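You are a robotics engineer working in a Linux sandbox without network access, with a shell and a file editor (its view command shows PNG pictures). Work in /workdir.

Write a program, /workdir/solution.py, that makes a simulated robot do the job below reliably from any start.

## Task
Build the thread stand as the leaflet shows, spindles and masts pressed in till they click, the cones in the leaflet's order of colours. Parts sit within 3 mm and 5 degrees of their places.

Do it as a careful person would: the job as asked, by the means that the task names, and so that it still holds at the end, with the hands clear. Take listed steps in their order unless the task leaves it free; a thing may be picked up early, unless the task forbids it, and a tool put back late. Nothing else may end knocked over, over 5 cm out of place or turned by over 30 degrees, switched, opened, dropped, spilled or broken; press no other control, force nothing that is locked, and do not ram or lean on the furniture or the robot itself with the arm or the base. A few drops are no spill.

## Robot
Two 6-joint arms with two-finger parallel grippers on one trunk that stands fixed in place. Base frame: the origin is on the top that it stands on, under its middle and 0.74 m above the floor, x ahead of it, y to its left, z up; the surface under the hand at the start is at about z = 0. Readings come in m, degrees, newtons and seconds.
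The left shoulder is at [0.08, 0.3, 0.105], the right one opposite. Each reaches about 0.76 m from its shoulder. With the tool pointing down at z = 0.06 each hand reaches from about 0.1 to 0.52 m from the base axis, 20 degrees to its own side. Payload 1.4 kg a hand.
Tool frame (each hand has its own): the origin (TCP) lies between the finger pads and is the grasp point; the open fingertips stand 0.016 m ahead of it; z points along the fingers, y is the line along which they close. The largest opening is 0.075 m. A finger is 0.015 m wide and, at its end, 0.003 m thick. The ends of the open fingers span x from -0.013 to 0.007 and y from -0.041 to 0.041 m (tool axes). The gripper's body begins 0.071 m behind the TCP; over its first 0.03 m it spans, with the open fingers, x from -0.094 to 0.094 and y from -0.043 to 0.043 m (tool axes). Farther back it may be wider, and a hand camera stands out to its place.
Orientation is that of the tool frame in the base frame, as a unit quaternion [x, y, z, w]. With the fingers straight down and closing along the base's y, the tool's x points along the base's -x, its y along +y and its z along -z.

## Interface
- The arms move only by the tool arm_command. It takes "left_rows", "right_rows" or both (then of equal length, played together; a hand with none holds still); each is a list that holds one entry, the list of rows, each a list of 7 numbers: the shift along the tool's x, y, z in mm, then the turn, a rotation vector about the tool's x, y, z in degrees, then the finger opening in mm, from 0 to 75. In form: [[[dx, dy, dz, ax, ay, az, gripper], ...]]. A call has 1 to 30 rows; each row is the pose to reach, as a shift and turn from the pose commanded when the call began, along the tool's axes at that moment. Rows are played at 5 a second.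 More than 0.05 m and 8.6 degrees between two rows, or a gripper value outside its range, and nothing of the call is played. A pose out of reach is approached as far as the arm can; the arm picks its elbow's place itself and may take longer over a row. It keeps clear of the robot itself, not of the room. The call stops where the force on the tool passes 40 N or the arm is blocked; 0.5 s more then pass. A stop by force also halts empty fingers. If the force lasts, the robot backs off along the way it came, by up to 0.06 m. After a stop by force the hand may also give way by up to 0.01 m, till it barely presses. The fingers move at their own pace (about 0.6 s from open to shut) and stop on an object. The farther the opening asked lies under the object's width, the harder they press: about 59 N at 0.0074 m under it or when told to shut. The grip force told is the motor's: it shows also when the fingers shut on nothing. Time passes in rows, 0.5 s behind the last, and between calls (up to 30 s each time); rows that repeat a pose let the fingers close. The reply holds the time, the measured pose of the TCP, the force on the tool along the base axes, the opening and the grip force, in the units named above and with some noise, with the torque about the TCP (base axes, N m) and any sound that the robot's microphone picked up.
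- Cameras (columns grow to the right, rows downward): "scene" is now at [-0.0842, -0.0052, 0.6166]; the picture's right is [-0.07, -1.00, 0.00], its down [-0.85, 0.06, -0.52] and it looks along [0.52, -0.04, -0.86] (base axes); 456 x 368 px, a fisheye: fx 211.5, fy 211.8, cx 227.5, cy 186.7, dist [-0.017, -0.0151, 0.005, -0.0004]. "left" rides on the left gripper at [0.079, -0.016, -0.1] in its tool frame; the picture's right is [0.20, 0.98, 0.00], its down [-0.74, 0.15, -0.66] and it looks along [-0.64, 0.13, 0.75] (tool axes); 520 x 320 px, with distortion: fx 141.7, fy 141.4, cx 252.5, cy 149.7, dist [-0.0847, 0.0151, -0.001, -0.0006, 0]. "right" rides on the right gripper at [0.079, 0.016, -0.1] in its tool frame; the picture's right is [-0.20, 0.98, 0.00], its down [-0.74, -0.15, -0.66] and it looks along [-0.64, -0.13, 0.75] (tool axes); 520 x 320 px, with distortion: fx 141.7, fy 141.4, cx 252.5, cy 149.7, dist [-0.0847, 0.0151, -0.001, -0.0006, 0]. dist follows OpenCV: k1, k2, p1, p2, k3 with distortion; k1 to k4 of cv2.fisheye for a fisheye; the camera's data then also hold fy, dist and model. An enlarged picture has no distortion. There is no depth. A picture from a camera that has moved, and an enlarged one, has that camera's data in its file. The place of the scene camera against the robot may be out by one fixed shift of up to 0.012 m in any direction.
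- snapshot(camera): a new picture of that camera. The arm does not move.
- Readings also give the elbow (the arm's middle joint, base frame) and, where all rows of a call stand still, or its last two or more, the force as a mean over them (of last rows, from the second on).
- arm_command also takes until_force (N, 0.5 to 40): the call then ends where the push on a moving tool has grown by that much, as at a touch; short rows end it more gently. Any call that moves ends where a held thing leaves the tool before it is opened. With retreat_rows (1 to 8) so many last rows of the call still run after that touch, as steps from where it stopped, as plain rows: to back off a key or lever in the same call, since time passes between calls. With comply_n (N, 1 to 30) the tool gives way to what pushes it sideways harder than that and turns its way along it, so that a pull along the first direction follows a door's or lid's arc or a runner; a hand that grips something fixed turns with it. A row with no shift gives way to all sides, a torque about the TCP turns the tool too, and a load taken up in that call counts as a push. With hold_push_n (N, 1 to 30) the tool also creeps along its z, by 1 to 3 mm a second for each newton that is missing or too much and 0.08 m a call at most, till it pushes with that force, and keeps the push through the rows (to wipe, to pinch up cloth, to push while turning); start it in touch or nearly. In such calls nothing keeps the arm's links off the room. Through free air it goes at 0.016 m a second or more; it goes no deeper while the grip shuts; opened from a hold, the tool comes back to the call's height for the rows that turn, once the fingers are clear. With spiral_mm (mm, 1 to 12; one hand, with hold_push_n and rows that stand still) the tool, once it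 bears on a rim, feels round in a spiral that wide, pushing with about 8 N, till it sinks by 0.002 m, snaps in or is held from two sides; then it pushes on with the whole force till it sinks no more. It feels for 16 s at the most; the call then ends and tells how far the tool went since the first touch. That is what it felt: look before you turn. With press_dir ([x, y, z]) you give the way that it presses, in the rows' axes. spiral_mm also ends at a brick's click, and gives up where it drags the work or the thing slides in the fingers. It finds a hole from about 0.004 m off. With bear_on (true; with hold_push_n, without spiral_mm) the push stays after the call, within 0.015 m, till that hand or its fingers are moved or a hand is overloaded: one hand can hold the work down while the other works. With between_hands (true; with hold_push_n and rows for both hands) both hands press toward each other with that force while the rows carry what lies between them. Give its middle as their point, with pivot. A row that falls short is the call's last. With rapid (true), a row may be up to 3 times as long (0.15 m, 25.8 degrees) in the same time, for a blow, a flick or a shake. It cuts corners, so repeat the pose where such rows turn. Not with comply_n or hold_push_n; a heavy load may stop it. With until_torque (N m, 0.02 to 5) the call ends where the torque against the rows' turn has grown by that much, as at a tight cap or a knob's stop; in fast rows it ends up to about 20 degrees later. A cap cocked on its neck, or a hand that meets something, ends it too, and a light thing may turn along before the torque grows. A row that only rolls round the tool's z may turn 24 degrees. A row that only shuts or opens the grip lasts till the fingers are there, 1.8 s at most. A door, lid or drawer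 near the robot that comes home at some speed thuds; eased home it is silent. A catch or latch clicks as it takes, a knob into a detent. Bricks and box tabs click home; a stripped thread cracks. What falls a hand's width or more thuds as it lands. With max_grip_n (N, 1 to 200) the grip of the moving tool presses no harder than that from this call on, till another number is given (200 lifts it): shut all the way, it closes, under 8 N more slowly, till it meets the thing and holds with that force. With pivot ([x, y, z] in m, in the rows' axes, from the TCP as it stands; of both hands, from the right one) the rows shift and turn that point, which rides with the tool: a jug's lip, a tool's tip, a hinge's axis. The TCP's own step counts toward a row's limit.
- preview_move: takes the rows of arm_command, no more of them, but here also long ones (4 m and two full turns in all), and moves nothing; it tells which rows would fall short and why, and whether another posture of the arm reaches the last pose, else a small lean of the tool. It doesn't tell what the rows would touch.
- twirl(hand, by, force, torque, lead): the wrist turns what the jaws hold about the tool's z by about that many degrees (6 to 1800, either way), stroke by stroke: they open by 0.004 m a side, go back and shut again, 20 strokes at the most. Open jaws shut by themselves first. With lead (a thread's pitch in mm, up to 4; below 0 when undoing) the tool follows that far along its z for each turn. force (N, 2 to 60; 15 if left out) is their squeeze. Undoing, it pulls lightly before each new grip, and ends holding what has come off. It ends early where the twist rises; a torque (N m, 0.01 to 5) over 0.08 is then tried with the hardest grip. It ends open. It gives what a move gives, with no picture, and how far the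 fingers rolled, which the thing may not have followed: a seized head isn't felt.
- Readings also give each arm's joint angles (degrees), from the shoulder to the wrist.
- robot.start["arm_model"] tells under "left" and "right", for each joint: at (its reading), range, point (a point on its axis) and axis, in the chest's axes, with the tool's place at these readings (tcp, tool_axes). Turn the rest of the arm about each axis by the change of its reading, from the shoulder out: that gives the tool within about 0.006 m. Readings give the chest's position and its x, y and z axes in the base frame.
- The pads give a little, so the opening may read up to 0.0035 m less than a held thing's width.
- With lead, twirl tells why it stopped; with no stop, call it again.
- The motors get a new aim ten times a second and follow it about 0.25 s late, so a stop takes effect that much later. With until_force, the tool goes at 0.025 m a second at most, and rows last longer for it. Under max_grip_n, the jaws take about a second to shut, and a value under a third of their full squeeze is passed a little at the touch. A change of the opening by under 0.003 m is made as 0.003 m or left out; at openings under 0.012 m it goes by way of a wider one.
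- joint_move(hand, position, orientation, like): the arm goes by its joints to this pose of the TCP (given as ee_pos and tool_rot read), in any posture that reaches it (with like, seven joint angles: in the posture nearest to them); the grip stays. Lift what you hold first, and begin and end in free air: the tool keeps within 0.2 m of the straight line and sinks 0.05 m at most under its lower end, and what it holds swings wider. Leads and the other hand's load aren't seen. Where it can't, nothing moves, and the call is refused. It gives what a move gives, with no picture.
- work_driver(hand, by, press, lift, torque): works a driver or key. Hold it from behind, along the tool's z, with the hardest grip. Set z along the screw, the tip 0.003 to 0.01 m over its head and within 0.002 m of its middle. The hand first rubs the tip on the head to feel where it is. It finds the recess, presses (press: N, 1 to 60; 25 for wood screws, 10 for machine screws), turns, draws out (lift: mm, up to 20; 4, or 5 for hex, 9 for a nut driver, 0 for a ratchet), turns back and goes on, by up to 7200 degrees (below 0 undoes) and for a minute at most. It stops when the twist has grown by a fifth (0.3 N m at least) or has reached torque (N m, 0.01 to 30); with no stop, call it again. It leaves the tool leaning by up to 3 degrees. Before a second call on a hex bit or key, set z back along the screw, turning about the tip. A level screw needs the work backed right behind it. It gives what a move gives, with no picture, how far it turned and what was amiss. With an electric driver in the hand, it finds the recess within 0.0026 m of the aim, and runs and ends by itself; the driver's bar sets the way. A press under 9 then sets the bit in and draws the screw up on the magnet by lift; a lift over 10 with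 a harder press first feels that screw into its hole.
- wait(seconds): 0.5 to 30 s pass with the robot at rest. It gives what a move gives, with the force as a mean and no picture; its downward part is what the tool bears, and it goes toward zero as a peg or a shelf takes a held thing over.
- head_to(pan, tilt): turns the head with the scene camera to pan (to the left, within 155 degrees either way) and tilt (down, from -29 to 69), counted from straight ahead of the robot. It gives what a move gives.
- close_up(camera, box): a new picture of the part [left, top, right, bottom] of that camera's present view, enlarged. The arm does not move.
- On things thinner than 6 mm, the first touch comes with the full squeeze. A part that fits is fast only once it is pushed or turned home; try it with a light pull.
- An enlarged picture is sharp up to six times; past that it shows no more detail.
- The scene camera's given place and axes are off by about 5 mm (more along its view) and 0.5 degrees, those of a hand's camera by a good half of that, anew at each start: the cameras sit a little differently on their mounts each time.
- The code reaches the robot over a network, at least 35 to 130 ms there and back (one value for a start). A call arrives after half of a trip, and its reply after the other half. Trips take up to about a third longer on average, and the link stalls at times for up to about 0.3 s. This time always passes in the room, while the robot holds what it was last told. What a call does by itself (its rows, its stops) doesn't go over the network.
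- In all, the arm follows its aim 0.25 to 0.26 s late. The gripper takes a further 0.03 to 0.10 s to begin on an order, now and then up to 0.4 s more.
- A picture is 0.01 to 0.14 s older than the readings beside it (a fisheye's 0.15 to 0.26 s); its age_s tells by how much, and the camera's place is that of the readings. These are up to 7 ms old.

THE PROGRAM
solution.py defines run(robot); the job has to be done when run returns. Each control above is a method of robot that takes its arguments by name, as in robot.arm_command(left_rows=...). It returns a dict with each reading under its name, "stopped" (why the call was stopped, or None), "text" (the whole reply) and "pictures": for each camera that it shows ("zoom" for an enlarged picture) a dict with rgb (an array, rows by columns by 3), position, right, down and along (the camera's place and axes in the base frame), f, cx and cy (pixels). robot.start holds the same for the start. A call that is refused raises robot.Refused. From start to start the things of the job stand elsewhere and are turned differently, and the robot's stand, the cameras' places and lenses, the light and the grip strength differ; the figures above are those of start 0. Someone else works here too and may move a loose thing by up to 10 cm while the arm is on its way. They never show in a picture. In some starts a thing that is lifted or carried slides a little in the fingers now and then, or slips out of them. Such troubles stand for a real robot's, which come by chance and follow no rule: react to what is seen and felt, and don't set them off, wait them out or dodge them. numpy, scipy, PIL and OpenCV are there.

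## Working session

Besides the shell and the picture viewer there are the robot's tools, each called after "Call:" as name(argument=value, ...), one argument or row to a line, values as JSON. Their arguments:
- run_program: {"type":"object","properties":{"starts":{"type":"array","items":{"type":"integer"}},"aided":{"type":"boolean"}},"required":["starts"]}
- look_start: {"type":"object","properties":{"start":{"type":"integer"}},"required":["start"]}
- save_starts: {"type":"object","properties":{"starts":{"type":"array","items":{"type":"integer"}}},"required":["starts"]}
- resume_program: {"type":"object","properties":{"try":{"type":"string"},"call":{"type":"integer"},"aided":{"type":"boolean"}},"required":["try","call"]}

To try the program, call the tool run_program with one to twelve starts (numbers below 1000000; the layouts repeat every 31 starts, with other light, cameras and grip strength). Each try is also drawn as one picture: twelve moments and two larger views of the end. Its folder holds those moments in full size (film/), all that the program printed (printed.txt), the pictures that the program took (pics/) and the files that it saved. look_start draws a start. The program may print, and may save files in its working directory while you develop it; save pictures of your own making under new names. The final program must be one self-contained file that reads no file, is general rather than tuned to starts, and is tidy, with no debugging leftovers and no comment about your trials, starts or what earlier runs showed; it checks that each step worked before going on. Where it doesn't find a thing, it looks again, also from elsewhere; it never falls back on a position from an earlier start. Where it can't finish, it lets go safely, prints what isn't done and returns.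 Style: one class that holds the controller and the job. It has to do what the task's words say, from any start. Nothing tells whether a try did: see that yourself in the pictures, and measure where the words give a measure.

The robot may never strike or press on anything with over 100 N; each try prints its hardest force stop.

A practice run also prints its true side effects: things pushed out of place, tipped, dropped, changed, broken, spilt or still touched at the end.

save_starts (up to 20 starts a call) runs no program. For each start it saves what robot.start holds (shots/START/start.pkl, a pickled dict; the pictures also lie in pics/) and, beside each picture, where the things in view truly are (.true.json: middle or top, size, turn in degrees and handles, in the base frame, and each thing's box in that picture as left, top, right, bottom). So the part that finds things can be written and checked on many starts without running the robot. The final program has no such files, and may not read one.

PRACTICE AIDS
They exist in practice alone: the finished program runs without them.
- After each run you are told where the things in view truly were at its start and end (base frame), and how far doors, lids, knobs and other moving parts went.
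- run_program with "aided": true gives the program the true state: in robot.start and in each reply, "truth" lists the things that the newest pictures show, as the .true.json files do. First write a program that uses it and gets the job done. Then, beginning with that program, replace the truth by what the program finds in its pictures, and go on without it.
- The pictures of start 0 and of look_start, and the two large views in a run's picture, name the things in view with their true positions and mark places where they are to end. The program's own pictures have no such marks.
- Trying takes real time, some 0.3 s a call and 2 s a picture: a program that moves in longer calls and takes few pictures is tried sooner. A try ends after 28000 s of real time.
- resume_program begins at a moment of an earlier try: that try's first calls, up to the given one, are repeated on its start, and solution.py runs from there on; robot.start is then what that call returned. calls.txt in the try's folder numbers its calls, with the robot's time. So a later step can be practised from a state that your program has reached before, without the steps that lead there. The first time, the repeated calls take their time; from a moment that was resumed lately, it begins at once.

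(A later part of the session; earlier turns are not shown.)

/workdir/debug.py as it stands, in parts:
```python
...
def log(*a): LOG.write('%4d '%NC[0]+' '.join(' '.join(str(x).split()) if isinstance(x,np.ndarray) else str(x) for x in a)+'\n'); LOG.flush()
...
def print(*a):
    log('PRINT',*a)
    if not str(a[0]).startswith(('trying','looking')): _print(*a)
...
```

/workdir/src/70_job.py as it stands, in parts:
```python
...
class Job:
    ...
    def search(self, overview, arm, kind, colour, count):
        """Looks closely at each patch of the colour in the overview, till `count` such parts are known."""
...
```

```bash
cd /workdir && grep -h mount runs/015_start{0,4,12,14,19}/log.txt | tr -s ' ' | tr '\n' ';'; echo; python3 - <<'E'
import re,glob
for s in (0,4,12,14,19):
    L=open(f'/workdir/runs/015_start{s}/log.txt').read().split('\n')
    for i,l in enumerate(L):
        if '===  holder' in l:
            m=re.search(r'(left|right).*grip (\S+) \| take \S+ p\[.*?\] hd (\S+)',l).groups()
            rest=L[i+1:i+16]; k=next((j for j,x in enumerate(rest) if 'fingers' in x),None)
            if k is None: continue
            f=next((x for x in rest[k:] if 'fit holder' in x or 'PRINT' in x),'')
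            print(s,l.split()[0],*m,re.sub(r'\s+',' ',rest[k-1])[5:],rest[k].split()[-1],re.sub(r'\s+',' ',f)[5:62])
E
awk '$1>=855 && $1<=866' runs/015_start12/log.txt | sed 's/  */ /g' | cut -c1-220 | grep -v "lean [0-9][0-9]"
```

```text
 3 mount right [-0. 0.9 0.4]; 7 mount left [-1. -0.2 2.9]; 3 mount right [-1.7 0.8 2. ]; 7 mount left [-1.4 3.7 1.7]; 3 mount right [ 0.8 -4.7 1.7]; 7 mount left [-0.7 0.6 2.6]; 3 mount right [ 2.9 2.7 -1.1]; 7 mount left [ 1.5 -1.8 -2.3]; 3 mount right [-4.5 -0.4 0.7]; 7 mount left [0.6 2.7 2.9];
0 272 left 30/41 -10 settle 1 [0.7 1. 0.9] 21.3 
0 316 right 25/41 62 settle 0 [-0.7 1. -1.1] 21.3 fit holder d [ 0.9 0.1 -3.5] [ 1.4 -1. -0. ] m 0.49 s 0.6
0 352 right 20/33 50 settle 2 [ 0.1 0.6 -1.1] 21.3 fit holder d [-0.1 -3.1 -6. ] [-2.8 0. -0.2] m 0.42 s 0.6
0 394 right 15/41 27 settle 1 [ 0.3 1. -0.5] 20.1 fit holder d [ 0.1 -1.1 0.2] [-0.8 -0.1 -0. ] m 0.50 s 0.
0 431 left 55/46 -83 settle 1 [-0.3 0.6 -1.3] 20.5 fit holder d [-0.2 0.7 0.9] [0.3 0.6 0.1] m 0.33 s 0.75 d
4 250 left 20/33 -30 settle 1 [ 1.2 -0.8 0.6] 0.0 PRINT trying again: the fingers did not close on the hold
4 267 right 25/41 9 settle 1 [0.9 0.6 0.3] 20.5 fit holder d [ 0.2 -0.8 -0.1] [-0.1 -0.2 0.2] m 0.58 s 0.
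4 304 right 25/33 67 settle 1 [-0.1 0.2 -1. ] 22.1 fit holder d [-0.2 -1.6 1.1] [ 1.3 -0.6 -0.1] m 0.57 s 0.
4 343 right 15/33 65 settle 1 [ 0.4 0.6 -0.7] 21.4 fit holder d [ 0. -0.7 -0. ] [-0.2 0.1 0.1] m 0.55 s 0.60
4 379 right 25/33 19 settle 0 [ 1.1 0.8 -1. ] 22.4 fit holder d [-0.2 -0.9 0.9] [ 0.7 -0.4 -0.1] m 0.67 s 0.
4 413 right 45/41 30 settle 4 [-0.1 0.6 -1.7] 18.9 fit holder d [-0.3 -0.6 0.7] [ 1. -1.5 -0.1] m 0.66 s 0.6
12 239 left 20/33 -29 settle 2 [ 0.8 0.5 -0.8] 22.2 PRINT trying again: the left arm stopped: stopped in row 
12 260 right 15/33 59 settle 2 [1.1 0.2 0.2] 21.8 fit holder d [-0.5 -1. 0.9] [ 0.6 -0.2 -0.1] m 0.55 s 0.6
12 301 right 20/33 66 settle 1 [ 0.2 0.3 -1.3] 21.8 fit holder d [ 0.1 -1.6 0.7] [-0. -0.5 -0. ] m 0.68 s 0.6
12 336 right 15/33 -0 settle 0 [-0.1 -0.8 -1.5] 22.1 fit holder d [-0.4 -2.7 2.2] [-0.2 -0.1 -0. ] m 0.67 s 0.
12 376 right 30/50 40 settle 0 [ 1.1 0.6 -1.7] 18.1 fit holder d [-2.3 -0.6 0.8] [-0. -0.4 0. ] m 0.71 s 0.76
12 405 right 30/41 48 settle 1 [ 0.7 -0.8 0.3] 20.4 fit holder d [-1.2 -1.3 -0.6] [-0.1 -0.4 0.1] m 0.71 s 0.
14 272 left 20/33 -19 settle 1 [ 0.6 -0.4 0.3] 22.3 fit holder d [-0.7 2.4 0.1] [-0.6 -0.3 -0.1] m 0.57 s 0.6
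14 307 left 25/33 -30 settle 3 [-0.3 0.2 1.6] 22.6 fit holder d [-0.4 0.3 1. ] [-0.8 -0.4 -0. ] m 0.65 s 0.6
14 344 right 30/41 0 settle 0 [-0.5 -0.5 -1.2] 19.9 fit holder d [-0.5 -2.1 0.9] [-0.2 -0.6 0.1] m 0.69 s 0.7
14 376 right 15/41 -20 settle 1 [ 1.3 -0.4 -0.1] 20.2 fit holder d [-0.2 -2.9 1.4] [-0.8 -0.2 0.1] m 0.64 s 0.6
14 406 right 35/41 80 settle 2 [0.4 0.6 0. ] 20.3 fit holder d [ 0.3 0.8 -0.1] [ 0.6 0.2 -0. ] m 0.75 s 0.6
19 243 right 15/33 9 settle 1 [-0.5 -0.5 -1.8] 22.9 fit holder d [ 0.7 0.6 -1.3] [ 0.7 -0.3 -0. ] m 0.46 s 0.
19 281 right 15/33 10 settle 1 [ 0.4 1. -0.5] 22.9 fit holder d [ 0.6 -0.4 -1. ] [ 0.4 -0.3 0.1] m 0.45 s 0.
19 316 right 25/33 65 settle 3 [ 0.4 0. -1.1] 22.1 fit holder d [ 1.1 -0. -0.4] [ 0.5 -1.1 -0.1] m 0.53 s 0.
19 354 right 15/41 48 settle 2 [ 0. 0.6 -0.2] 21.5 fit holder d [ 0.5 -0. -0.8] [-0.1 -0.5 -0.1] m 0.51 s 0.
19 386 right 35/49 69 settle 2 [-0.7 0.4 -1.1] 17.8 fit holder d [-2.1 -0.5 -0.9] [ 0.5 0.2 -0.3] m 0.70 s 0.
 855 === bar navy -> the guide bar 1s cost 8.8 left [173. -88. 8.] lean 2 grip 40/14 | take 3.7 p[166. -24. 15.] hd -82 tilt 41 open 46 | put 0.8 p[354. -77. 178.] hd -91 tilt 40
 856 resync left True
 858 travel left p[159. 24. 72.] hd -82 tilt 41 err [ 1.1 2.3 -1.6] 0.1s
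 859 reg True [ 0.3 -0.3 0.2] 1
 861 fit bar d [-0.8 -0.2 2. ] [ 0.1 -2.5 0.1] m 0.66 s 0.88 dr [-0.6 1.1 1.6] nv 2 c [171.9 -88.5 9.7] lean 4.3 TE [-0.8 0.2 -1.3] 10
 862 glide [159.8 12.1 60.4] err [-1.5 0.1 -0.3] F [ 0.1 -0.5 1.6] w 46.0
 863 TEXT ['stopped in row 6 (left hand): the force on the tool passed its limit at 40 N (the readings are from after the stop); the commanded pose is now the measured one'] w 0.046 0.0355
 863 PRINT trying again: the left arm stopped: stopped in row 6 (left hand): the force on the tool passed its limit at 40 N (the readings are from after the stop); the commanded pose is now the measured one
 864 fingers 46.0
 866 resync left True
```

```bash
cd /workdir && ls && wc -l src/* && cat mk.sh
```

```text
__pycache__
a.txt
b.txt
d1.py
d2.py
d3.py
debug.py
dev.py
e1.py
e2.py
ed.py
exp.py
final.py
g1.py
g2.py
main.py
mk.sh
mont.py
pics
prof.out
psim.py
rep.py
replay.py
runs
shots
solution.py
src
src_v1
src_v2
src_v3
src_v4
start0
t.py
t10.py
t11.py
t12.py
t13.py
t14.py
t15.py
t16.py
t17.py
t18.py
t19.py
t2.py
t20.py
t21.py
t22.py
t23.py
t24.py
t25.py
t26.py
t27.py
t28.py
t29.py
t3.py
t30.py
t4.py
t5.py
t6.py
t7.py
t8.py
t9.py
v1.py
v2.py
view
x_drop.py
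x_ins.py
x_prev.py
x_rods.py
x_skip.py
   160 src/10_kin.py
    87 src/20_view.py
   182 src/30_base.py
   175 src/35_arm.py
   141 src/40_shapes.py
   157 src/50_fit.py
   185 src/55_find.py
   210 src/60_plan.py
   781 src/70_job.py
  2078 total
cd /workdir; cat src/*.py > final.py; if [ "$1" = final ]; then cp final.py solution.py; else cat final.py debug.py $1 > solution.py; fi; python3 -m py_compile solution.py; wc -l final.py
```

```bash
cd /workdir && cat src/60_plan.py
```

```text
# ---------------------------------------------------------------- planning

GRIP_HEIGHTS = {'spindle': (0.066, 0.082, 0.05), 'mast': (0.115, 0.135, 0.08), 'holder': (0.034, 0.042),
                'cone': (0.066, 0.076, 0.05, 0.036, 0.022)}
FRICTION = np.array([0.2, 0.5, 0.5, 0.35, 0.4, 0.4])
JERK = np.array([0.12, 0.25, 0.35, 0.12, 0.08, 0.08])
SHOULDER = np.eye(6)[1]
WEIGHT = {'spindle': 0.2, 'mast': 1.0, 'holder': 0.15, 'cone': 0.85, 'bar': 1.1}
STIFFNESS = np.array([80.0, 80.0, 80.0, 10.0, 10.0, 10.0])
ALLOWANCE = {'ground': 0.008, 'robot': -0.019}
NEVER = 60.0


@lru_cache(maxsize=None)
def hand_points(hand, millimetres):
    solids = hand_solids(hand, millimetres / 1000)
    return np.vstack([s.surface(0.007 if k in (0, 3) else 0.014) for k, s in enumerate(solids)])


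def clearances(P, obstacles, enough=0.03):
    """For each set of points in P, its least distance from the obstacles."""
    x, y, z = across = np.ascontiguousarray(P.reshape(-1, 3).T)
    gaps, lowest, highest = np.full(len(x), enough), across.min(1), across.max(1)
    boxes = np.array([thing.box for thing in obstacles]) + [[-enough], [enough]]
    for k in np.flatnonzero(((boxes[:, 0] < highest) & (boxes[:, 1] > lowest)).all(1)):
        (x0, y0, z0), (x1, y1, z1) = boxes[k]
        near = np.flatnonzero((x > x0) & (x < x1) & (y > y0) & (y < y1) & (z > z0) & (z < z1))
        if len(near):
            distances = obstacles[k].distance(across[:, near].T) + ALLOWANCE.get(obstacles[k].kind, 0)
            gaps[near] = np.minimum(gaps[near], distances)
    return gaps.reshape(P.shape[:2]).min(1)


def room_along(hand, joints, points, obstacles):
    """The room that the arm and the points on its tool have at each of these postures."""
    T, bends, axes = arm_chain(hand, joints)
    P = points @ T[:, :3, :3].transpose(0, 2, 1) + T[:, None, :3, 3]
    wrist = bends[:, 4:5] + axes[:, 4:5] * [[0], [0.065]]
    bones = np.concatenate([np.linspace(bends[:, 2], bends[:, 3], 6, axis=1), wrist], axis=1)
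    upper, Q = (bends[:, 2] - bends[:, 1]) / UPPER_ARM, P - bends[:, None, 1]
    along = (Q @ upper[..., None])[..., 0]
    aside = np.sqrt(np.maximum(np.einsum('ijk,ijk->ij', Q, Q) - along ** 2, 0))
    own = corner_distance(aside - 0.068, abs(along - UPPER_ARM / 2) - UPPER_ARM / 2 - 0.034).min(1) - 0.006
    return np.min([clearances(P, obstacles, 0.04), clearances(bones, obstacles, 0.09) - 0.045, own], axis=0)


class Grip:
    """A way to hold a part: the tool's pose in the part's frame, the width between the pads, and its cost."""

    def __init__(self, T, width, cost=0.0):
        self.T, self.width, self.cost = T, width, cost
        self.camera_below = T[2, 0] < 0.05

    def eased(self):
        """A holder rights itself, so a hand that leans far may let it go on the edge of its flange."""
        toward = unit(self.T[:3, 2] * [1, 1, 0])
        tip = np.clip(angle_between(self.T[:3, 2], -UP) - 35, 0, 30)
        return Grip(pose(0.02 * toward, turn(cross(UP, toward), tip)) @ pose(-0.02 * toward) @ self.T, self.width)


def grip_depths(kind, lean):
    """How far ahead of the TCP the part's axis may pass. A lying rod is pinched by the fingers' very corners."""
    if abs(lean) > 45 and COLOUR_OF.get(kind) == 'steel':
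        ahead = np.sign(lean) * tool_axes(0, lean)[0]
        return [0.016 + (max(-0.010 * ahead[0], 0.005 * ahead[0]) - 0.0028) / ahead[2]]
    return [0] + ([0.007] if kind == 'cone' and abs(lean) > 45 else [0.01] if kind != 'cone' and abs(lean) > 25 else [])


@lru_cache(maxsize=None)
def grips(kind):
    part, found = Thing(kind, np.eye(4)), []
    if kind == 'bar':
        for roll, width in ((0, 0.022), (90, 0.012), (270, 0.012)):
            for lean, depth, along in product(range(-40, 41, 5), (0.005, 0.010), 0.029 * np.arange(-3, 4)):
                T = pose(part.middle + [0, along, 0], turn([0, 1, 0], roll) @ tool_axes(90, lean)) @ pose([0, 0, -depth])
                found.append(Grip(T, width, (lean / 30) ** 2 + 50 * depth + 35 * abs(along) + (3 if roll else 0)))
    else:
        leans = [*range(-130, -60, 10), *range(-60, 70, 5), *range(70, 141, 10)]
        for (rank, height), lean in product(enumerate(GRIP_HEIGHTS[kind]), leans):
            for depth in grip_depths(kind, lean) if rank < 2 or abs(lean) > 45 else ():
                T = pose([0, 0, height], tool_axes(0, lean)) @ pose([0 if kind in RODS else 0.002, 0, -depth])
                width = 2 * next(np.interp(height - 0.01, [s.z0, s.z1], [s.r0, s.r1])
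                                 for s in part.solids if s.z1 > height - 0.01)
                awkward = min(((abs(lean) - 10) / 20) ** 2, 1 + abs(lean) / 50)
                found.append(Grip(T, width, awkward + 0.5 * rank + 60 * depth + (lean < 0)))
    body = np.vstack([s.surface(0.01) for hand in SIDE for s in hand_solids(hand, 0)[6:]])
    return sorted((g for g in found if part.distance(apply(g.T, body)).min() > 0.008), key=lambda g: g.cost)


def pushing(hand, q, point, force):
    """The joint command under which the soft arm, standing at q, pushes `point` of its tool down."""
    T, points, axes = arm_chain(hand, q)
    lever = (T[..., :3, :3] @ point + T[..., :3, 3])[..., None, :] - points
    return q - np.degrees((axes[..., 0] * lever[..., 1] - axes[..., 1] * lever[..., 0]) * force / STIFFNESS)


def bearing(arm, q):
    """The joint command under which the arm stays at q with what it holds."""
    return pushing(arm.hand, q, arm.held.centre, -WEIGHT[arm.held.kind]) if arm.held else q


def posture_costs(arm, T, push=None):
    """How awkward the arm is at each of these tool poses; `push` is a point of the tool that has to press."""
    q = joints_for(arm.hand, T) - np.degrees(arm.x[:6])
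    margin = joint_margin(q)
    if push is not None:
        margin = np.minimum(margin, joint_margin(pushing(arm.hand, q, push, 25)))
    costs = np.maximum(0, (9 - margin) / 4) ** 2 + (q[..., 4] / 50) ** 2 + (q[..., 5] / 70) ** 2
    return np.where(margin < 2.5, NEVER, costs)


# A pose T of the tool at its work, with the straight way `free` by which the open hand comes or leaves, the
# straight way `carry` by which it brings or lifts the part, and the slot that it serves.
Way = namedtuple('Way', 'cost T free carry opening slot')
Plan = namedtuple('Plan', 'cost arm part grip take put targets')


def sight_costs(arm, T, foot, eye):
    """Aiming needs the part's foot in plain view of the scene camera, and the hand's camera to look across."""
    P, place = hand_points(arm.hand, 20) - foot, apply(T[0], foot)
    aside = np.sqrt(((P * P).sum(1) - (unit(eye - place) @ T[:, :3, :3] @ P.T) ** 2).min(1))
    across = abs(wrap(heading(place - eye) - heading(place - (T @ arm.mount)[:, :3, 3]), 180))
    return 3 * np.clip((0.025 - aside) / 0.02, 0, 1) + 1.5 * np.clip((65 - across) / 40, 0, 1)


def crowding_cost(room):
    return max(0, (0.013 - room) / 0.004) ** 2 + max(0, -room / 0.001)


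def best_way(arm, part, grip, carry, obstacles, bound=NEVER, eye=None, press=False):
    """The cheapest way to have the part, where it is, in this grip. `eye` is to see the part's foot."""
    foot, lying = inverse(grip.T)[:3, 3], part.kind != 'bar' and part.lean > 45
    spins = np.arange(0, 360, 180 if part.kind == 'bar' else 10)
    if lying:
        spins = heading(-part.T[2, :3]) - heading(grip.T[:3, 2]) + np.array([0, -8, 8])
    T = part.T @ pose(np.zeros(3), about(2, np.radians(spins))) @ grip.T
    costs = np.where(T[:, 2, 2] < 0.2, posture_costs(arm, T, foot if press else None), NEVER)
    T, costs = T[costs < bound], costs[costs < bound]
    if len(T) == 0:
        return None
    frees = np.array([-0.075 * T[:, :3, 2], np.tile(0.07 * UP, (len(T), 1))])
    costs = np.maximum(costs, posture_costs(arm, shifted(T, carry)))
    costs = np.maximum(costs, posture_costs(arm, shifted(T, frees))) + [[0], [0.2]] + lying * (T[:, 2, 1] / 0.2) ** 2
    for S in arm.shunned:
        costs += 3 * ((np.linalg.norm(T[:, :3, 3] - S[:3, 3], axis=1) < 0.025) & ((T * S)[:, :3, :3].sum((1, 2)) > 2.93))
    if eye is not None and part.kind != 'bar':
        costs += sight_costs(arm, T, foot, eye - 0.7 * carry)

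    @lru_cache(maxsize=None)
    def room(k, opening, way=None):
        steps = [0 * carry] if way is None else [*np.outer((0.15, 0.3, 0.5, 0.75, 1), frees[way, k]),
                                                 *np.outer((0.3, 0.65, 1), carry)]
        joints = joints_for(arm.hand, shifted(T[k], np.array(steps)))
        return room_along(arm.hand, joints, hand_points(arm.hand, round(opening * 1000)), obstacles).min()

    best = None
    for way, k in zip(*np.unravel_index(np.argsort(costs, axis=None), costs.shape)):
        for extra, spare in ((0, 0.024), (0.4, 0.015), (1.5, 0.009)):
            cost, opening = costs[way, k] + extra, min(grip.width + spare, 0.075)
            if cost >= bound or room(k, opening) < -0.015:
                break
            if cost + crowding_cost(room(k, opening)) < bound:
                cost += crowding_cost(min(room(k, opening), room(k, opening, way)))
                if cost < bound:
                    best, bound = Way(cost, T[k], frees[way, k], carry, opening, None), cost
    return best


def raised(hand, T, height):
    """Joints for the tool this much higher, leaning outward as far as it must to reach."""
    outward = unit(cross(T[:3, 3] - arm_foot(hand), UP))
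    leans = Rot.from_rotvec(np.outer(np.radians(np.arange(0, 61, 5)), outward)).as_matrix()
    q = joints_for(hand, pose(T[:3, 3] + height * UP, leans @ T[:3, :3]))
    return np.clip(q[np.argmax(np.minimum(joint_margin(q), 6))], JOINT_LOW + 2, JOINT_HIGH - 2)


def through(hand, postures):
    """Postures in short steps from the first through the others."""
    path = [postures[0]]
    for a, b in zip(postures, postures[1:]):
        distance, angle = gap(tool_pose(hand, a), tool_pose(hand, b))
        count = int(max(distance / 0.025, angle / 6, abs(b - a).max() / 5)) + 1
        path += list(np.linspace(a, b, count + 1)[1:])


def route(hand, start, goal, points, obstacles):
    """Postures from one tool pose to another that keep clear of the obstacles, or as clear as can be."""
    a, b = (joints_for(hand, T) for T in (start, goal))
    heights = (0, 0.03, 0.07, 0.12, 0.18)
    vias = [[raised(hand, T, h) for T, h in ((start, i), (goal, j)) if h]
            for i, j in sorted(product(heights, heights), key=sum)]
    random = np.random.default_rng(0)
    for _ in range(60):
        ends = vias[random.integers(len(heights) ** 2)]
        middle = raised(hand, tool_pose(hand, (a + b) / 2 + random.normal(size=6) * 18), random.uniform(0, 0.2))
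        vias.append(ends[:1] + [middle] + ends[1:])
    best = (np.inf, None)
    for via in vias:
        path = through(hand, [a, *via, b])
        room, gone = room_along(hand, path, points, obstacles), np.arange(len(path))
        wanted = np.minimum(0.028, np.minimum(room[0] + 0.004 * gone, room[-1] + 0.004 * gone[::-1]))
        lack = (wanted - room).max()
        if lack < best[0]:
            best = (lack, path)
        if lack < 0.003:
            break
    return best[1]
```

```bash
cd /workdir && sed -n 1,400p src/70_job.py
```

```text
# ---------------------------------------------------------------- the job

class Hitch(Exception):
    """A step did not go as it should."""


@contextmanager
def forgiving():
    """A hitch ends this block, and the job goes on."""
    try:
        yield
    except Hitch as hitch:
        print(f'trying again: {hitch}')


@contextmanager
def shunning(arm, T):
    """If this block fails for any reason but a slip, later plans prefer other poses than T."""
    try:
        yield
    except Hitch as hitch:
        arm.shunned += [] if 'left the tool' in str(hitch) else [T] * (3 if 'reach' in str(hitch) else 1)
        raise


class Slot:
    """A place for a part: its pose in the base's frame, and how far above it the part engages."""

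    def __init__(self, name, kind, T, entry=0.0, colour=None):
        self.name, self.kind, self.T, self.entry, self.colour = name, kind, T, entry, colour or COLOUR_OF[kind]
        self.pressed = self.done = False

    def part(self, base):
        return Thing(self.kind, base @ self.T, colour=self.colour)


def stand_slots(colours):
    """The places on the stand, in the leaflet's order."""
    steps = [('spindle', SPINDLE_HOLES, -0.016, 0.016), ('holder', SPINDLE_HOLES, 0.0, 0.085),
             ('cone', SPINDLE_HOLES, 0.0045, 0.08), ('mast', MAST_HOLES, -0.016, 0.016)]
    slots = [Slot(f'{kind} {k + 1}', kind, pose(hole + height * UP), entry, colours[k] if kind == 'cone' else None)
             for kind, holes, height, entry in steps for k, hole in enumerate(holes)]
    for slot in slots:
        slot.pressed = slot.colour == 'steel'
    return slots + [Slot('the guide bar', 'bar', pose(0.134 * UP), 0.018)]


SQUEEZE = {'spindle': 200, 'mast': 200, 'holder': 25, 'cone': 20, 'bar': 40}
PARKED = np.array([98.0, 12.0, 55.0, 80.0, 0.0, 0.0])
LOOKOUTS = [('right', 0.06, -0.28, 0), ('right', 0.09, -0.15, 70), ('right', -0.12, -0.3, -10), ('right', -0.2, -0.1, 80),
            ('left', 0.09, 0.2, -70), ('left', 0.03, 0.3, 0), ('left', -0.15, 0.4, 30), ('left', -0.2, 0.12, -80)]
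ROUNDS, REGRIP, SCENE_DOUBT = 60, 3.0, 0.0012


class Job:
    def __init__(self, robot):
        self.robot = robot
        self.arms = [ArmState(hand, robot.start) for hand in ('right', 'left')]
        self.scene = self.base = self.bench = self.rack = None
        self.fixtures = HEAD_POST + [arm_links(hand, PARKED)[0] for hand in SIDE]
        self.loose, self.slots = [], []
        self.clicked = False

    # ------------------------------------------------------------ moving

    def call(self, name, **arguments):
        reply = getattr(self.robot, name)(**arguments)
        for arm in self.arms:
            arm.update(reply)
        heard = [line for line in reply['text'].splitlines() if line.startswith('heard')]
        self.clicked |= any('snap' in line or 'click' in line for line in heard)
        return reply

    def play(self, arm, poses, **options):
        """Commands these poses, in rows short enough."""
        path = []
        for before, T in zip([arm.command] + poses, poses):
            distance, angle = gap(before, T)
            count = int(max(distance / 0.045, angle / 8)) + 1
            path += [blend(before, T, (k + 1) / count) for k in range(count)]
        for first in range(0, len(path), 30):
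            steps = [inverse(arm.command) @ T for T in path[first:first + 30]]
            rows = [np.r_[1000 * D[:3, 3], np.degrees(rotvec(D[:3, :3])), 1000 * arm.opening].tolist() for D in steps]
            try:
                reply = self.call('arm_command', **{arm.hand + '_rows': [rows]}, **options)
            except self.robot.Refused as refusal:
                raise Hitch(f'a move was refused: {refusal}')
            arm.command = path[first:first + 30][-1]
            if reply['stopped'] or 'out of reach' in reply['text']:
                self.lose_step()
                arm.halted = True
                if 'left the tool' in reply['text']:
                    arm.held = None
                raise Hitch(f"the {arm.hand} arm stopped: {reply['stopped'] or 'out of reach'}")

    def follow(self, arm, poses):
        """Takes the tool through these true poses; each joint's command leads by its friction and its load."""
        q, commands = arm.q, []
        lead = joints_for(arm.hand, arm.command) - bearing(arm, q)
        for T in poses:
            before, q = q, arm.joints_to(T)
            lead = np.clip(np.clip(lead, -FRICTION, FRICTION) + 4 * (q - before), -FRICTION, FRICTION)
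            commands.append(tool_pose(arm.hand, bearing(arm, q) + lead))
        self.play(arm, commands + commands[-1:])

    def glide(self, arm, T, step=0.012):
        """Goes straight to T."""
        start = arm.tool
        distance, angle = gap(start, T)
        count = int(max(distance / step, angle / 4)) + 1
        self.follow(arm, [blend(start, T, (k + 1) / count) for k in range(count)])

    def travel(self, arm, T):
        """Goes to T round whatever is in the way."""
        if not arm.in_step:
            self.regain_step(arm)
        points = hand_points(arm.hand, round(1000 * max(arm.width, arm.opening)))
        if arm.held:
            points = np.vstack([points, apply(arm.held.T, arm.held.surface(0.008))])
        path = route(arm.hand, arm.tool, T, points, self.obstacles())
        self.follow(arm, [tool_pose(arm.hand, q) for q in path[1:]])

    def settle(self, arm, T, points, tolerance):
        """Brings these points of the tool where pose T has them, moving as few joints as will do."""
        boost, last = np.zeros(6), np.zeros(6)
        weights = np.r_[np.tile([2 / tolerance, 2 / tolerance, 1000], len(points)), 170, 170, 125]
        for _ in range(8):
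            now = arm.tool
            misses, twist = apply(T, points) - apply(now, points), difference(T, now)[3:]
            if (np.linalg.norm(misses[:, :2], axis=1).max() < tolerance and abs(misses[:, 2]).max() < 0.003
                    and np.linalg.norm(twist) < np.radians(1)):
                return
            _, origins, axes = arm_chain(arm.hand, arm.q)
            J = np.vstack([joint_twists(origins, axes, p)[:3] for p in apply(now, points)] + [axes.T])
            J, wanted, options = np.radians(J) * weights[:, None], np.r_[misses.ravel(), twist] * weights, []
            for use in np.array(list(product((True, False), repeat=6))[:-1]):
                step = np.zeros(6)
                step[use] = np.linalg.lstsq(J[:, use], wanted, rcond=None)[0]
                options.append((((J @ step - wanted) ** 2).sum() + ((J * JERK)[:, use] ** 2).sum(), step))
            step = min(options, key=lambda option: option[0])[1]
            way, before = np.sign(step), arm.q
            boost = np.where(way == last, boost, 0)
            idle = np.clip(joints_for(arm.hand, arm.command) - bearing(arm, before), -0.7 * FRICTION, 0.7 * FRICTION)
            q = bearing(arm, before) + np.where(way != 0, step + way * (FRICTION + boost), idle)
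            self.play(arm, [tool_pose(arm.hand, np.clip(q, JOINT_LOW, JOINT_HIGH))])
            boost, last = boost + 0.12 * ((arm.q - before) * way < 0.5 * abs(step)), way

    def set_fingers(self, arm, opening, **options):
        arm.opening = opening
        self.play(arm, [arm.command], **options)

    def lose_step(self):
        """A stop or a joint move sets the commanded poses of both arms to about the measured ones."""
        for arm in self.arms:
            arm.command, arm.in_step = arm.read.copy(), False

    def regain_step(self, arm):
        """A joint move on the spot makes this arm's commanded pose exactly known again."""
        T = shifted(arm.read, 0.002 * UP)
        try:
            self.call('joint_move', hand=arm.hand, position=T[:3, 3].tolist(),
                      orientation=Rot.from_matrix(T[:3, :3]).as_quat().tolist())
            self.lose_step()
            arm.command, arm.in_step = T, True
        except self.robot.Refused:
            pass

    def rise(self, arm, height):
        start = arm.tool
        self.follow(arm, [tool_pose(arm.hand, raised(arm.hand, start, h)) for h in np.arange(0.01, height, 0.02)])
        arm.halted = False

    def hover(self, arm, point, yaw, tilt):
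        """Goes to a point given in the workplace's frame; the hand leans more where it has to."""
        T = pose(apply(self.bench, point), tool_axes(yaw, tilt))
        self.travel(arm, tool_pose(arm.hand, raised(arm.hand, T, 0)))
        self.register(arm)

    def park(self, arm):
        T = tool_pose(arm.hand, PARKED * [SIDE[arm.hand], 1, 1, 1, 1, 1])
        if gap(arm.tool, T)[0] > 0.04:
            self.travel(arm, T)

    # ------------------------------------------------------------ seeing

    def built(self):
        return [slot.part(self.base) for slot in self.slots if slot.done]

    def things(self, but=None):
        stand = [Thing('base', self.base)] + self.built() if self.base is not None else []
        return [t for t in stand + self.loose + ([self.rack] if self.rack else []) if t is not but]

    def obstacles(self, but=None):
        return self.fixtures + self.things(but)

    def floor(self, point):
        """The height of what a thing at this place rests on."""
        supports = [Thing('mat', self.bench, [MAT]), Thing('base', self.base)] + ([self.rack] if self.rack else [])
        return max([0.0] + [t.box[1, 2] for t in supports if t.distance(np.r_[point[:2], MAT_Z]) < 0.001])

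    def zoom(self, arm, points, margin=0.0):
        """An enlarged picture of these points, by this arm's camera or, for None, by the scene camera."""
        wide = View(arm.lens, arm.camera_at(arm.q)[0]) if arm else self.scene
        points = np.array([p + d for p in points for d in margin * np.vstack([np.eye(3), -np.eye(3)])])
        points = points[(points - wide.eye) @ wide.T[:3, 2] > 0.5 * np.linalg.norm(points - wide.eye, axis=1)]
        if len(points) == 0:
            return None
        uv = np.clip(wide.project(points), 0, [wide.w, wide.h])
        box = np.r_[np.floor(uv.min(0)), np.ceil(uv.max(0))].astype(int)
        if min(box[2:] - box[:2]) < 8:
            return None
        picture = self.robot.close_up(camera=arm.hand if arm else 'scene', box=box.tolist())['pictures']['zoom']
        view = View(picture, wide.T, arm.white if arm else self.scene.white)
        view.cover = list(HEAD_POST)
        for other in self.arms:
            solids, links = hand_solids(other.hand, other.width), arm_links(other.hand, other.q + np.degrees(other.x[:6]))
            view.cover += [Thing('robot', other.tool, solids[:7] if other is arm else solids)]
            view.cover += links[:2] if other is arm else links
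        return view

    def sight(self, guess, reaches):
        """The base's pose near this guess, as the scene camera sees it, or None."""
        view = self.zoom(None, apply(guess, BASE_CORNERS), 0.015 + reaches[0])
        sighting = view and next(filter(None, (sight_base(view, guess, reach) for reach in reaches)), None)
        if sighting is None or sighting.marks < 3:
            return None

        def misses(x):
            return sighting.misses(self.scene.T, nudged(guess, np.array([x[0], x[1], 0, 0, 0, x[2]])))
        x = least_squares(misses, np.zeros(3), x_scale=0.01, loss='soft_l1', f_scale=0.4).x
        return nudged(guess, np.array([x[0], x[1], 0, 0, 0, x[2]])) if np.median(abs(misses(x))) < 0.5 else None

    def track_base(self, far=False):
        """Finds where the base lies now; with `far` also where it has been moved a long way."""
        base = self.sight(self.base, (0.006, 0.02))
        if base is None and far:
            base = next(filter(lambda T: T is not None, (self.sight(T, (0.03,)) for T in base_guesses(self.overview()))), None)
        if base is not None:
            self.base = base

    def register(self, arm):
        """Lets the hand's camera see the base, to learn where the hand truly is."""
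        reach = min(0.05, 2.5 * np.linalg.norm(arm.doubts(self.base[:3, 3])) + 0.004)
        view = self.zoom(arm, apply(self.base, BASE_TOP), max(0.012, reach))
        if view is None:
            return False
        sighting = sight_base(view, self.base, reach)
        if sighting is None and 0.012 <= reach < 0.025:
            sighting = sight_base(view, self.base, 0.011)
        if sighting is None or not arm.learn(arm.joints_of(view.data), sighting.view.T, sighting.information(self.base)):
            return False
        if arm.white is None:
            arm.white = white_of(sighting.view, self.base)
        return True

    def look_at(self, part, arm=None):
        """The loose part as it lies now, or None if it is not there. It also shows the arm where its hand is."""
        near, far = arm and self.zoom(arm, part.points(), 0.025), self.zoom(None, part.points(), 0.02)
        views, others = [view for view in (near, far) if view], self.things(part)
        if near:
            near.doubts = arm.doubts(part.centre, SCENE_DOUBT)
        found = fit(part, views, resting_spread(part, 0.005), others)
        if arm and (part.lean > 25 or found.match < 0.45):
            free = fit(fit(part, views, motions(0.007, 7), others), views, motions(0.003, 3), others)
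            found = max(found, free, key=lambda f: f.match)
        if part.kind == 'bar':
            rolls = [found] + [fit(found.turned([0, 1, 0], roll), views, resting_spread(found, 0.003), others)
                               for roll in (90, 180, 270)]
            found = max(rolls, key=lambda f: f.match * (0.3 + np.mean([eyelet_share(v, f) for v in views] or [0])))
        if part.kind == 'mast' and part.lean > 45:
            found = max(found, fit(found.turned([1, 0, 0], 180), views, motions(0.002, 1), others), key=lambda f: f.match)
        if found.match < LEAST_MATCH[part.kind]:
            return None
        return found.at(shifted(found.T, -arm.adjust(found.centre, -found.drift, SCENE_DOUBT))) if near else found

    def search(self, overview, arm, kind, colour, count):
        """Looks closely at each patch of the colour in the overview, till `count` such parts are known."""
        part, found = Thing(kind, np.eye(4), colour=colour), []
        printed = [t for t in self.fixtures if t.kind == 'leaflet']
        alike = [t for t in self.things() if t.colour == part.colour or t.kind == 'base' and kind != 'holder']
        area = Thing('area', self.bench, [OWN_AREA])
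        for point in patches(overview, part.colour, 0.008, area, printed + alike)[:count + 4] if count > 0 else ():
            if any(t.distance(point) < 0.012 for t in found):
                continue
            view = self.zoom(arm, [point], 1.3 * part.radius + 0.01)
            thing = view and identify(part, view, point, self.things() + found, self.floor)
            if thing and area.distance(thing.centre * [1, 1, 0]) < 0.005 and min(
                    t.distance(thing.centre) for t in self.things() + found + printed) > 0.004:
                found.append(thing)
            if sum(t.match > 0.5 for t in found) >= count:
                break
        return sorted(found, key=lambda t: -t.match)[:max(count, 0)]

    def overview(self, arm=None):
        return self.zoom(arm, apply(self.bench, OWN_AREA.surface(0.05)))

    def missing(self, kind, colour=None):
        """How many such parts are neither on the stand nor known to lie anywhere."""
        return (sum(slot.kind == kind and colour in (None, slot.colour) for slot in self.slots)
                - sum(thing.kind == kind and colour in (None, thing.colour) for thing in self.things()))

    def search_rack(self, overview):
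        """Finds the rack, and the rods that stand in it."""
        racks = [self.rack and self.look_at(self.rack)]
        self.rack = None
        self.rack = racks[0] or next(iter(self.search(overview, None, 'rack', None, 1)), None)
        for kind, socket in RACK_SOCKETS if self.rack else ():
            rod = Thing(kind, self.rack.T @ pose(socket))
            if self.missing(kind) > 0 and all(gap(t.T, rod.T)[0] > 0.01 for t in self.loose):
                self.replace(rod, self.look_at(rod))

    def search_rods(self, arm):
        """Looks over the workplace, piece by piece, for missing rods that lie about."""
        rods, found = [Thing(kind, np.eye(4)) for kind in RODS if self.missing(kind) > 0], []
        known = [t for t in self.obstacles() if t.kind not in ('ground', 'base', 'rack')]
        for place in apply(self.bench, TILES) if rods else ():
            view = (arm is None or np.linalg.norm(place - arm.tool[:3, 3]) < 0.38) and self.zoom(arm, [place], 0.13)
            for rod in rods if view else ():
                for ends in grey_streaks(view, place, rod, known):
                    guess = laid(rod, view.eye, ends, self.obstacles())
                    found.append(fit(guess, [view], motions([0.002, 0.002, 0.012], [1.5, 1.5, 0], guess.T[:3, :3]), known, 2))
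        for rod in sorted(found, key=lambda t: -t.match * t.seen ** 0.5):
            if (rod.match > LEAST_MATCH[rod.kind] and rod.seen > 0.25 and self.missing(rod.kind) > 0
                    and all(t.distance(rod.points(0.01)).mean() > 0.012 for t in self.loose if t.kind in RODS)):
                self.replace(rod, self.look_at(rod))

    def survey(self, arm=None):
        """Checks that the loose parts are where they were, and looks for those that are missing."""
        overview = self.overview(arm)
        if overview is None:
            return
        for part in [t for t in self.loose if t.colour != 'steel' and arm is None]:
            now = fit(part, [overview], resting_spread(part, 0.002), self.things(part), 1)
            if now.seen > 0.3 and (now.match < 0.3 or gap(now.T, part.T)[0] > 0.006):
                self.replace(part, self.look_at(part))
        for kind, colour in [('bar', None), ('holder', None)] + [('cone', colour) for colour in THREADS]:
            self.loose += self.search(overview, arm, kind, colour, self.missing(kind, colour))
        if arm is None and max(map(self.missing, RODS)) > 0:
            self.search_rack(overview)
        self.search_rods(arm)

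    def seek(self, kinds):
        """Looks round with the hands' cameras till no part of these kinds is missing."""
        for hand, x, y, yaw in LOOKOUTS:
            if max(map(self.missing, kinds)) <= 0:
                break
            arm, other = sorted(self.arms, key=lambda a: a.hand != hand)
            self.park(other)
            self.hover(arm, [x, y, 0.21], yaw, 25)
            self.survey(arm)
        for arm in self.arms:
            self.park(arm)

    def replace(self, part, now):
        self.loose = [t for t in self.loose if t is not part] + ([now] if now else [])

    def inspect(self):
        """Looks whether the uppermost parts sit in their places. One that is caught out of it counts as loose."""
        done = [slot for slot in self.slots if slot.done]
        if not done:
            return
        view = self.zoom(None, np.vstack([part.outline for part in self.built()]), 0.015)
        for k, slot in enumerate(done):
            if any(np.allclose(slot.T[:2, 3], later.T[:2, 3]) and later.kind != 'bar' for later in done[k + 1:]):
                continue
            part = slot.part(self.base)
            now = fit(part, [view], motions([0.001, 0.001, 0.003], [2, 2, 0.3]), self.things(), 2)
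            if not seated(now, part):
                now = fit(part, [self.zoom(None, part.points(), 0.05)], motions([0.002, 0.002, 0.015], [5, 5, 1]), self.things())
                slot.done = seated(now, part) or now.seen < 0.2
                if not slot.done and now.match > 0.45:
                    self.loose.append(now)

    def gauge(self, arm):
        """Measures how the part lies in the fingers, and where the hand is with it."""
        for widen in (1, 3, 8):
            tool = arm.tool
            part = arm.held.at(tool @ arm.held.T)
            spread = motions(np.array([0.002 * widen, 0.0007, 0.002 * widen]), [0.7, 2.5 * widen, 0.7], tool[:3, :3],
                             tool[:3, 3], part.centre)
            near, far = (self.zoom(camera, part.points(), 0.008 * widen) for camera in (arm, None))
            if far:
                far.doubts = arm.doubts(part.centre)
            found = fit(part, [view for view in (near, far) if view], spread)
            if found.match > (0.4 if part.kind in RODS else 0.26):
                arm.held = found.at(inverse(tool) @ found.T)
                arm.adjust(found.centre, found.drift)
                return True
        return False

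    # ------------------------------------------------------------ getting ready

    def calibrate_mount(self, arm):
        """Finds how the camera sits on the hand, by the fingertips against the wall."""
        for yaw in (10, -10, 25):
            yaw *= SIDE[arm.hand]
            self.travel(arm, pose(arm_foot(arm.hand) + turn(UP, yaw) @ [0.3, 0, 0.32], tool_axes(yaw, 78)))
            view = self.zoom(arm, apply(arm.tool, fingertips(arm.width)), 0.014)
```

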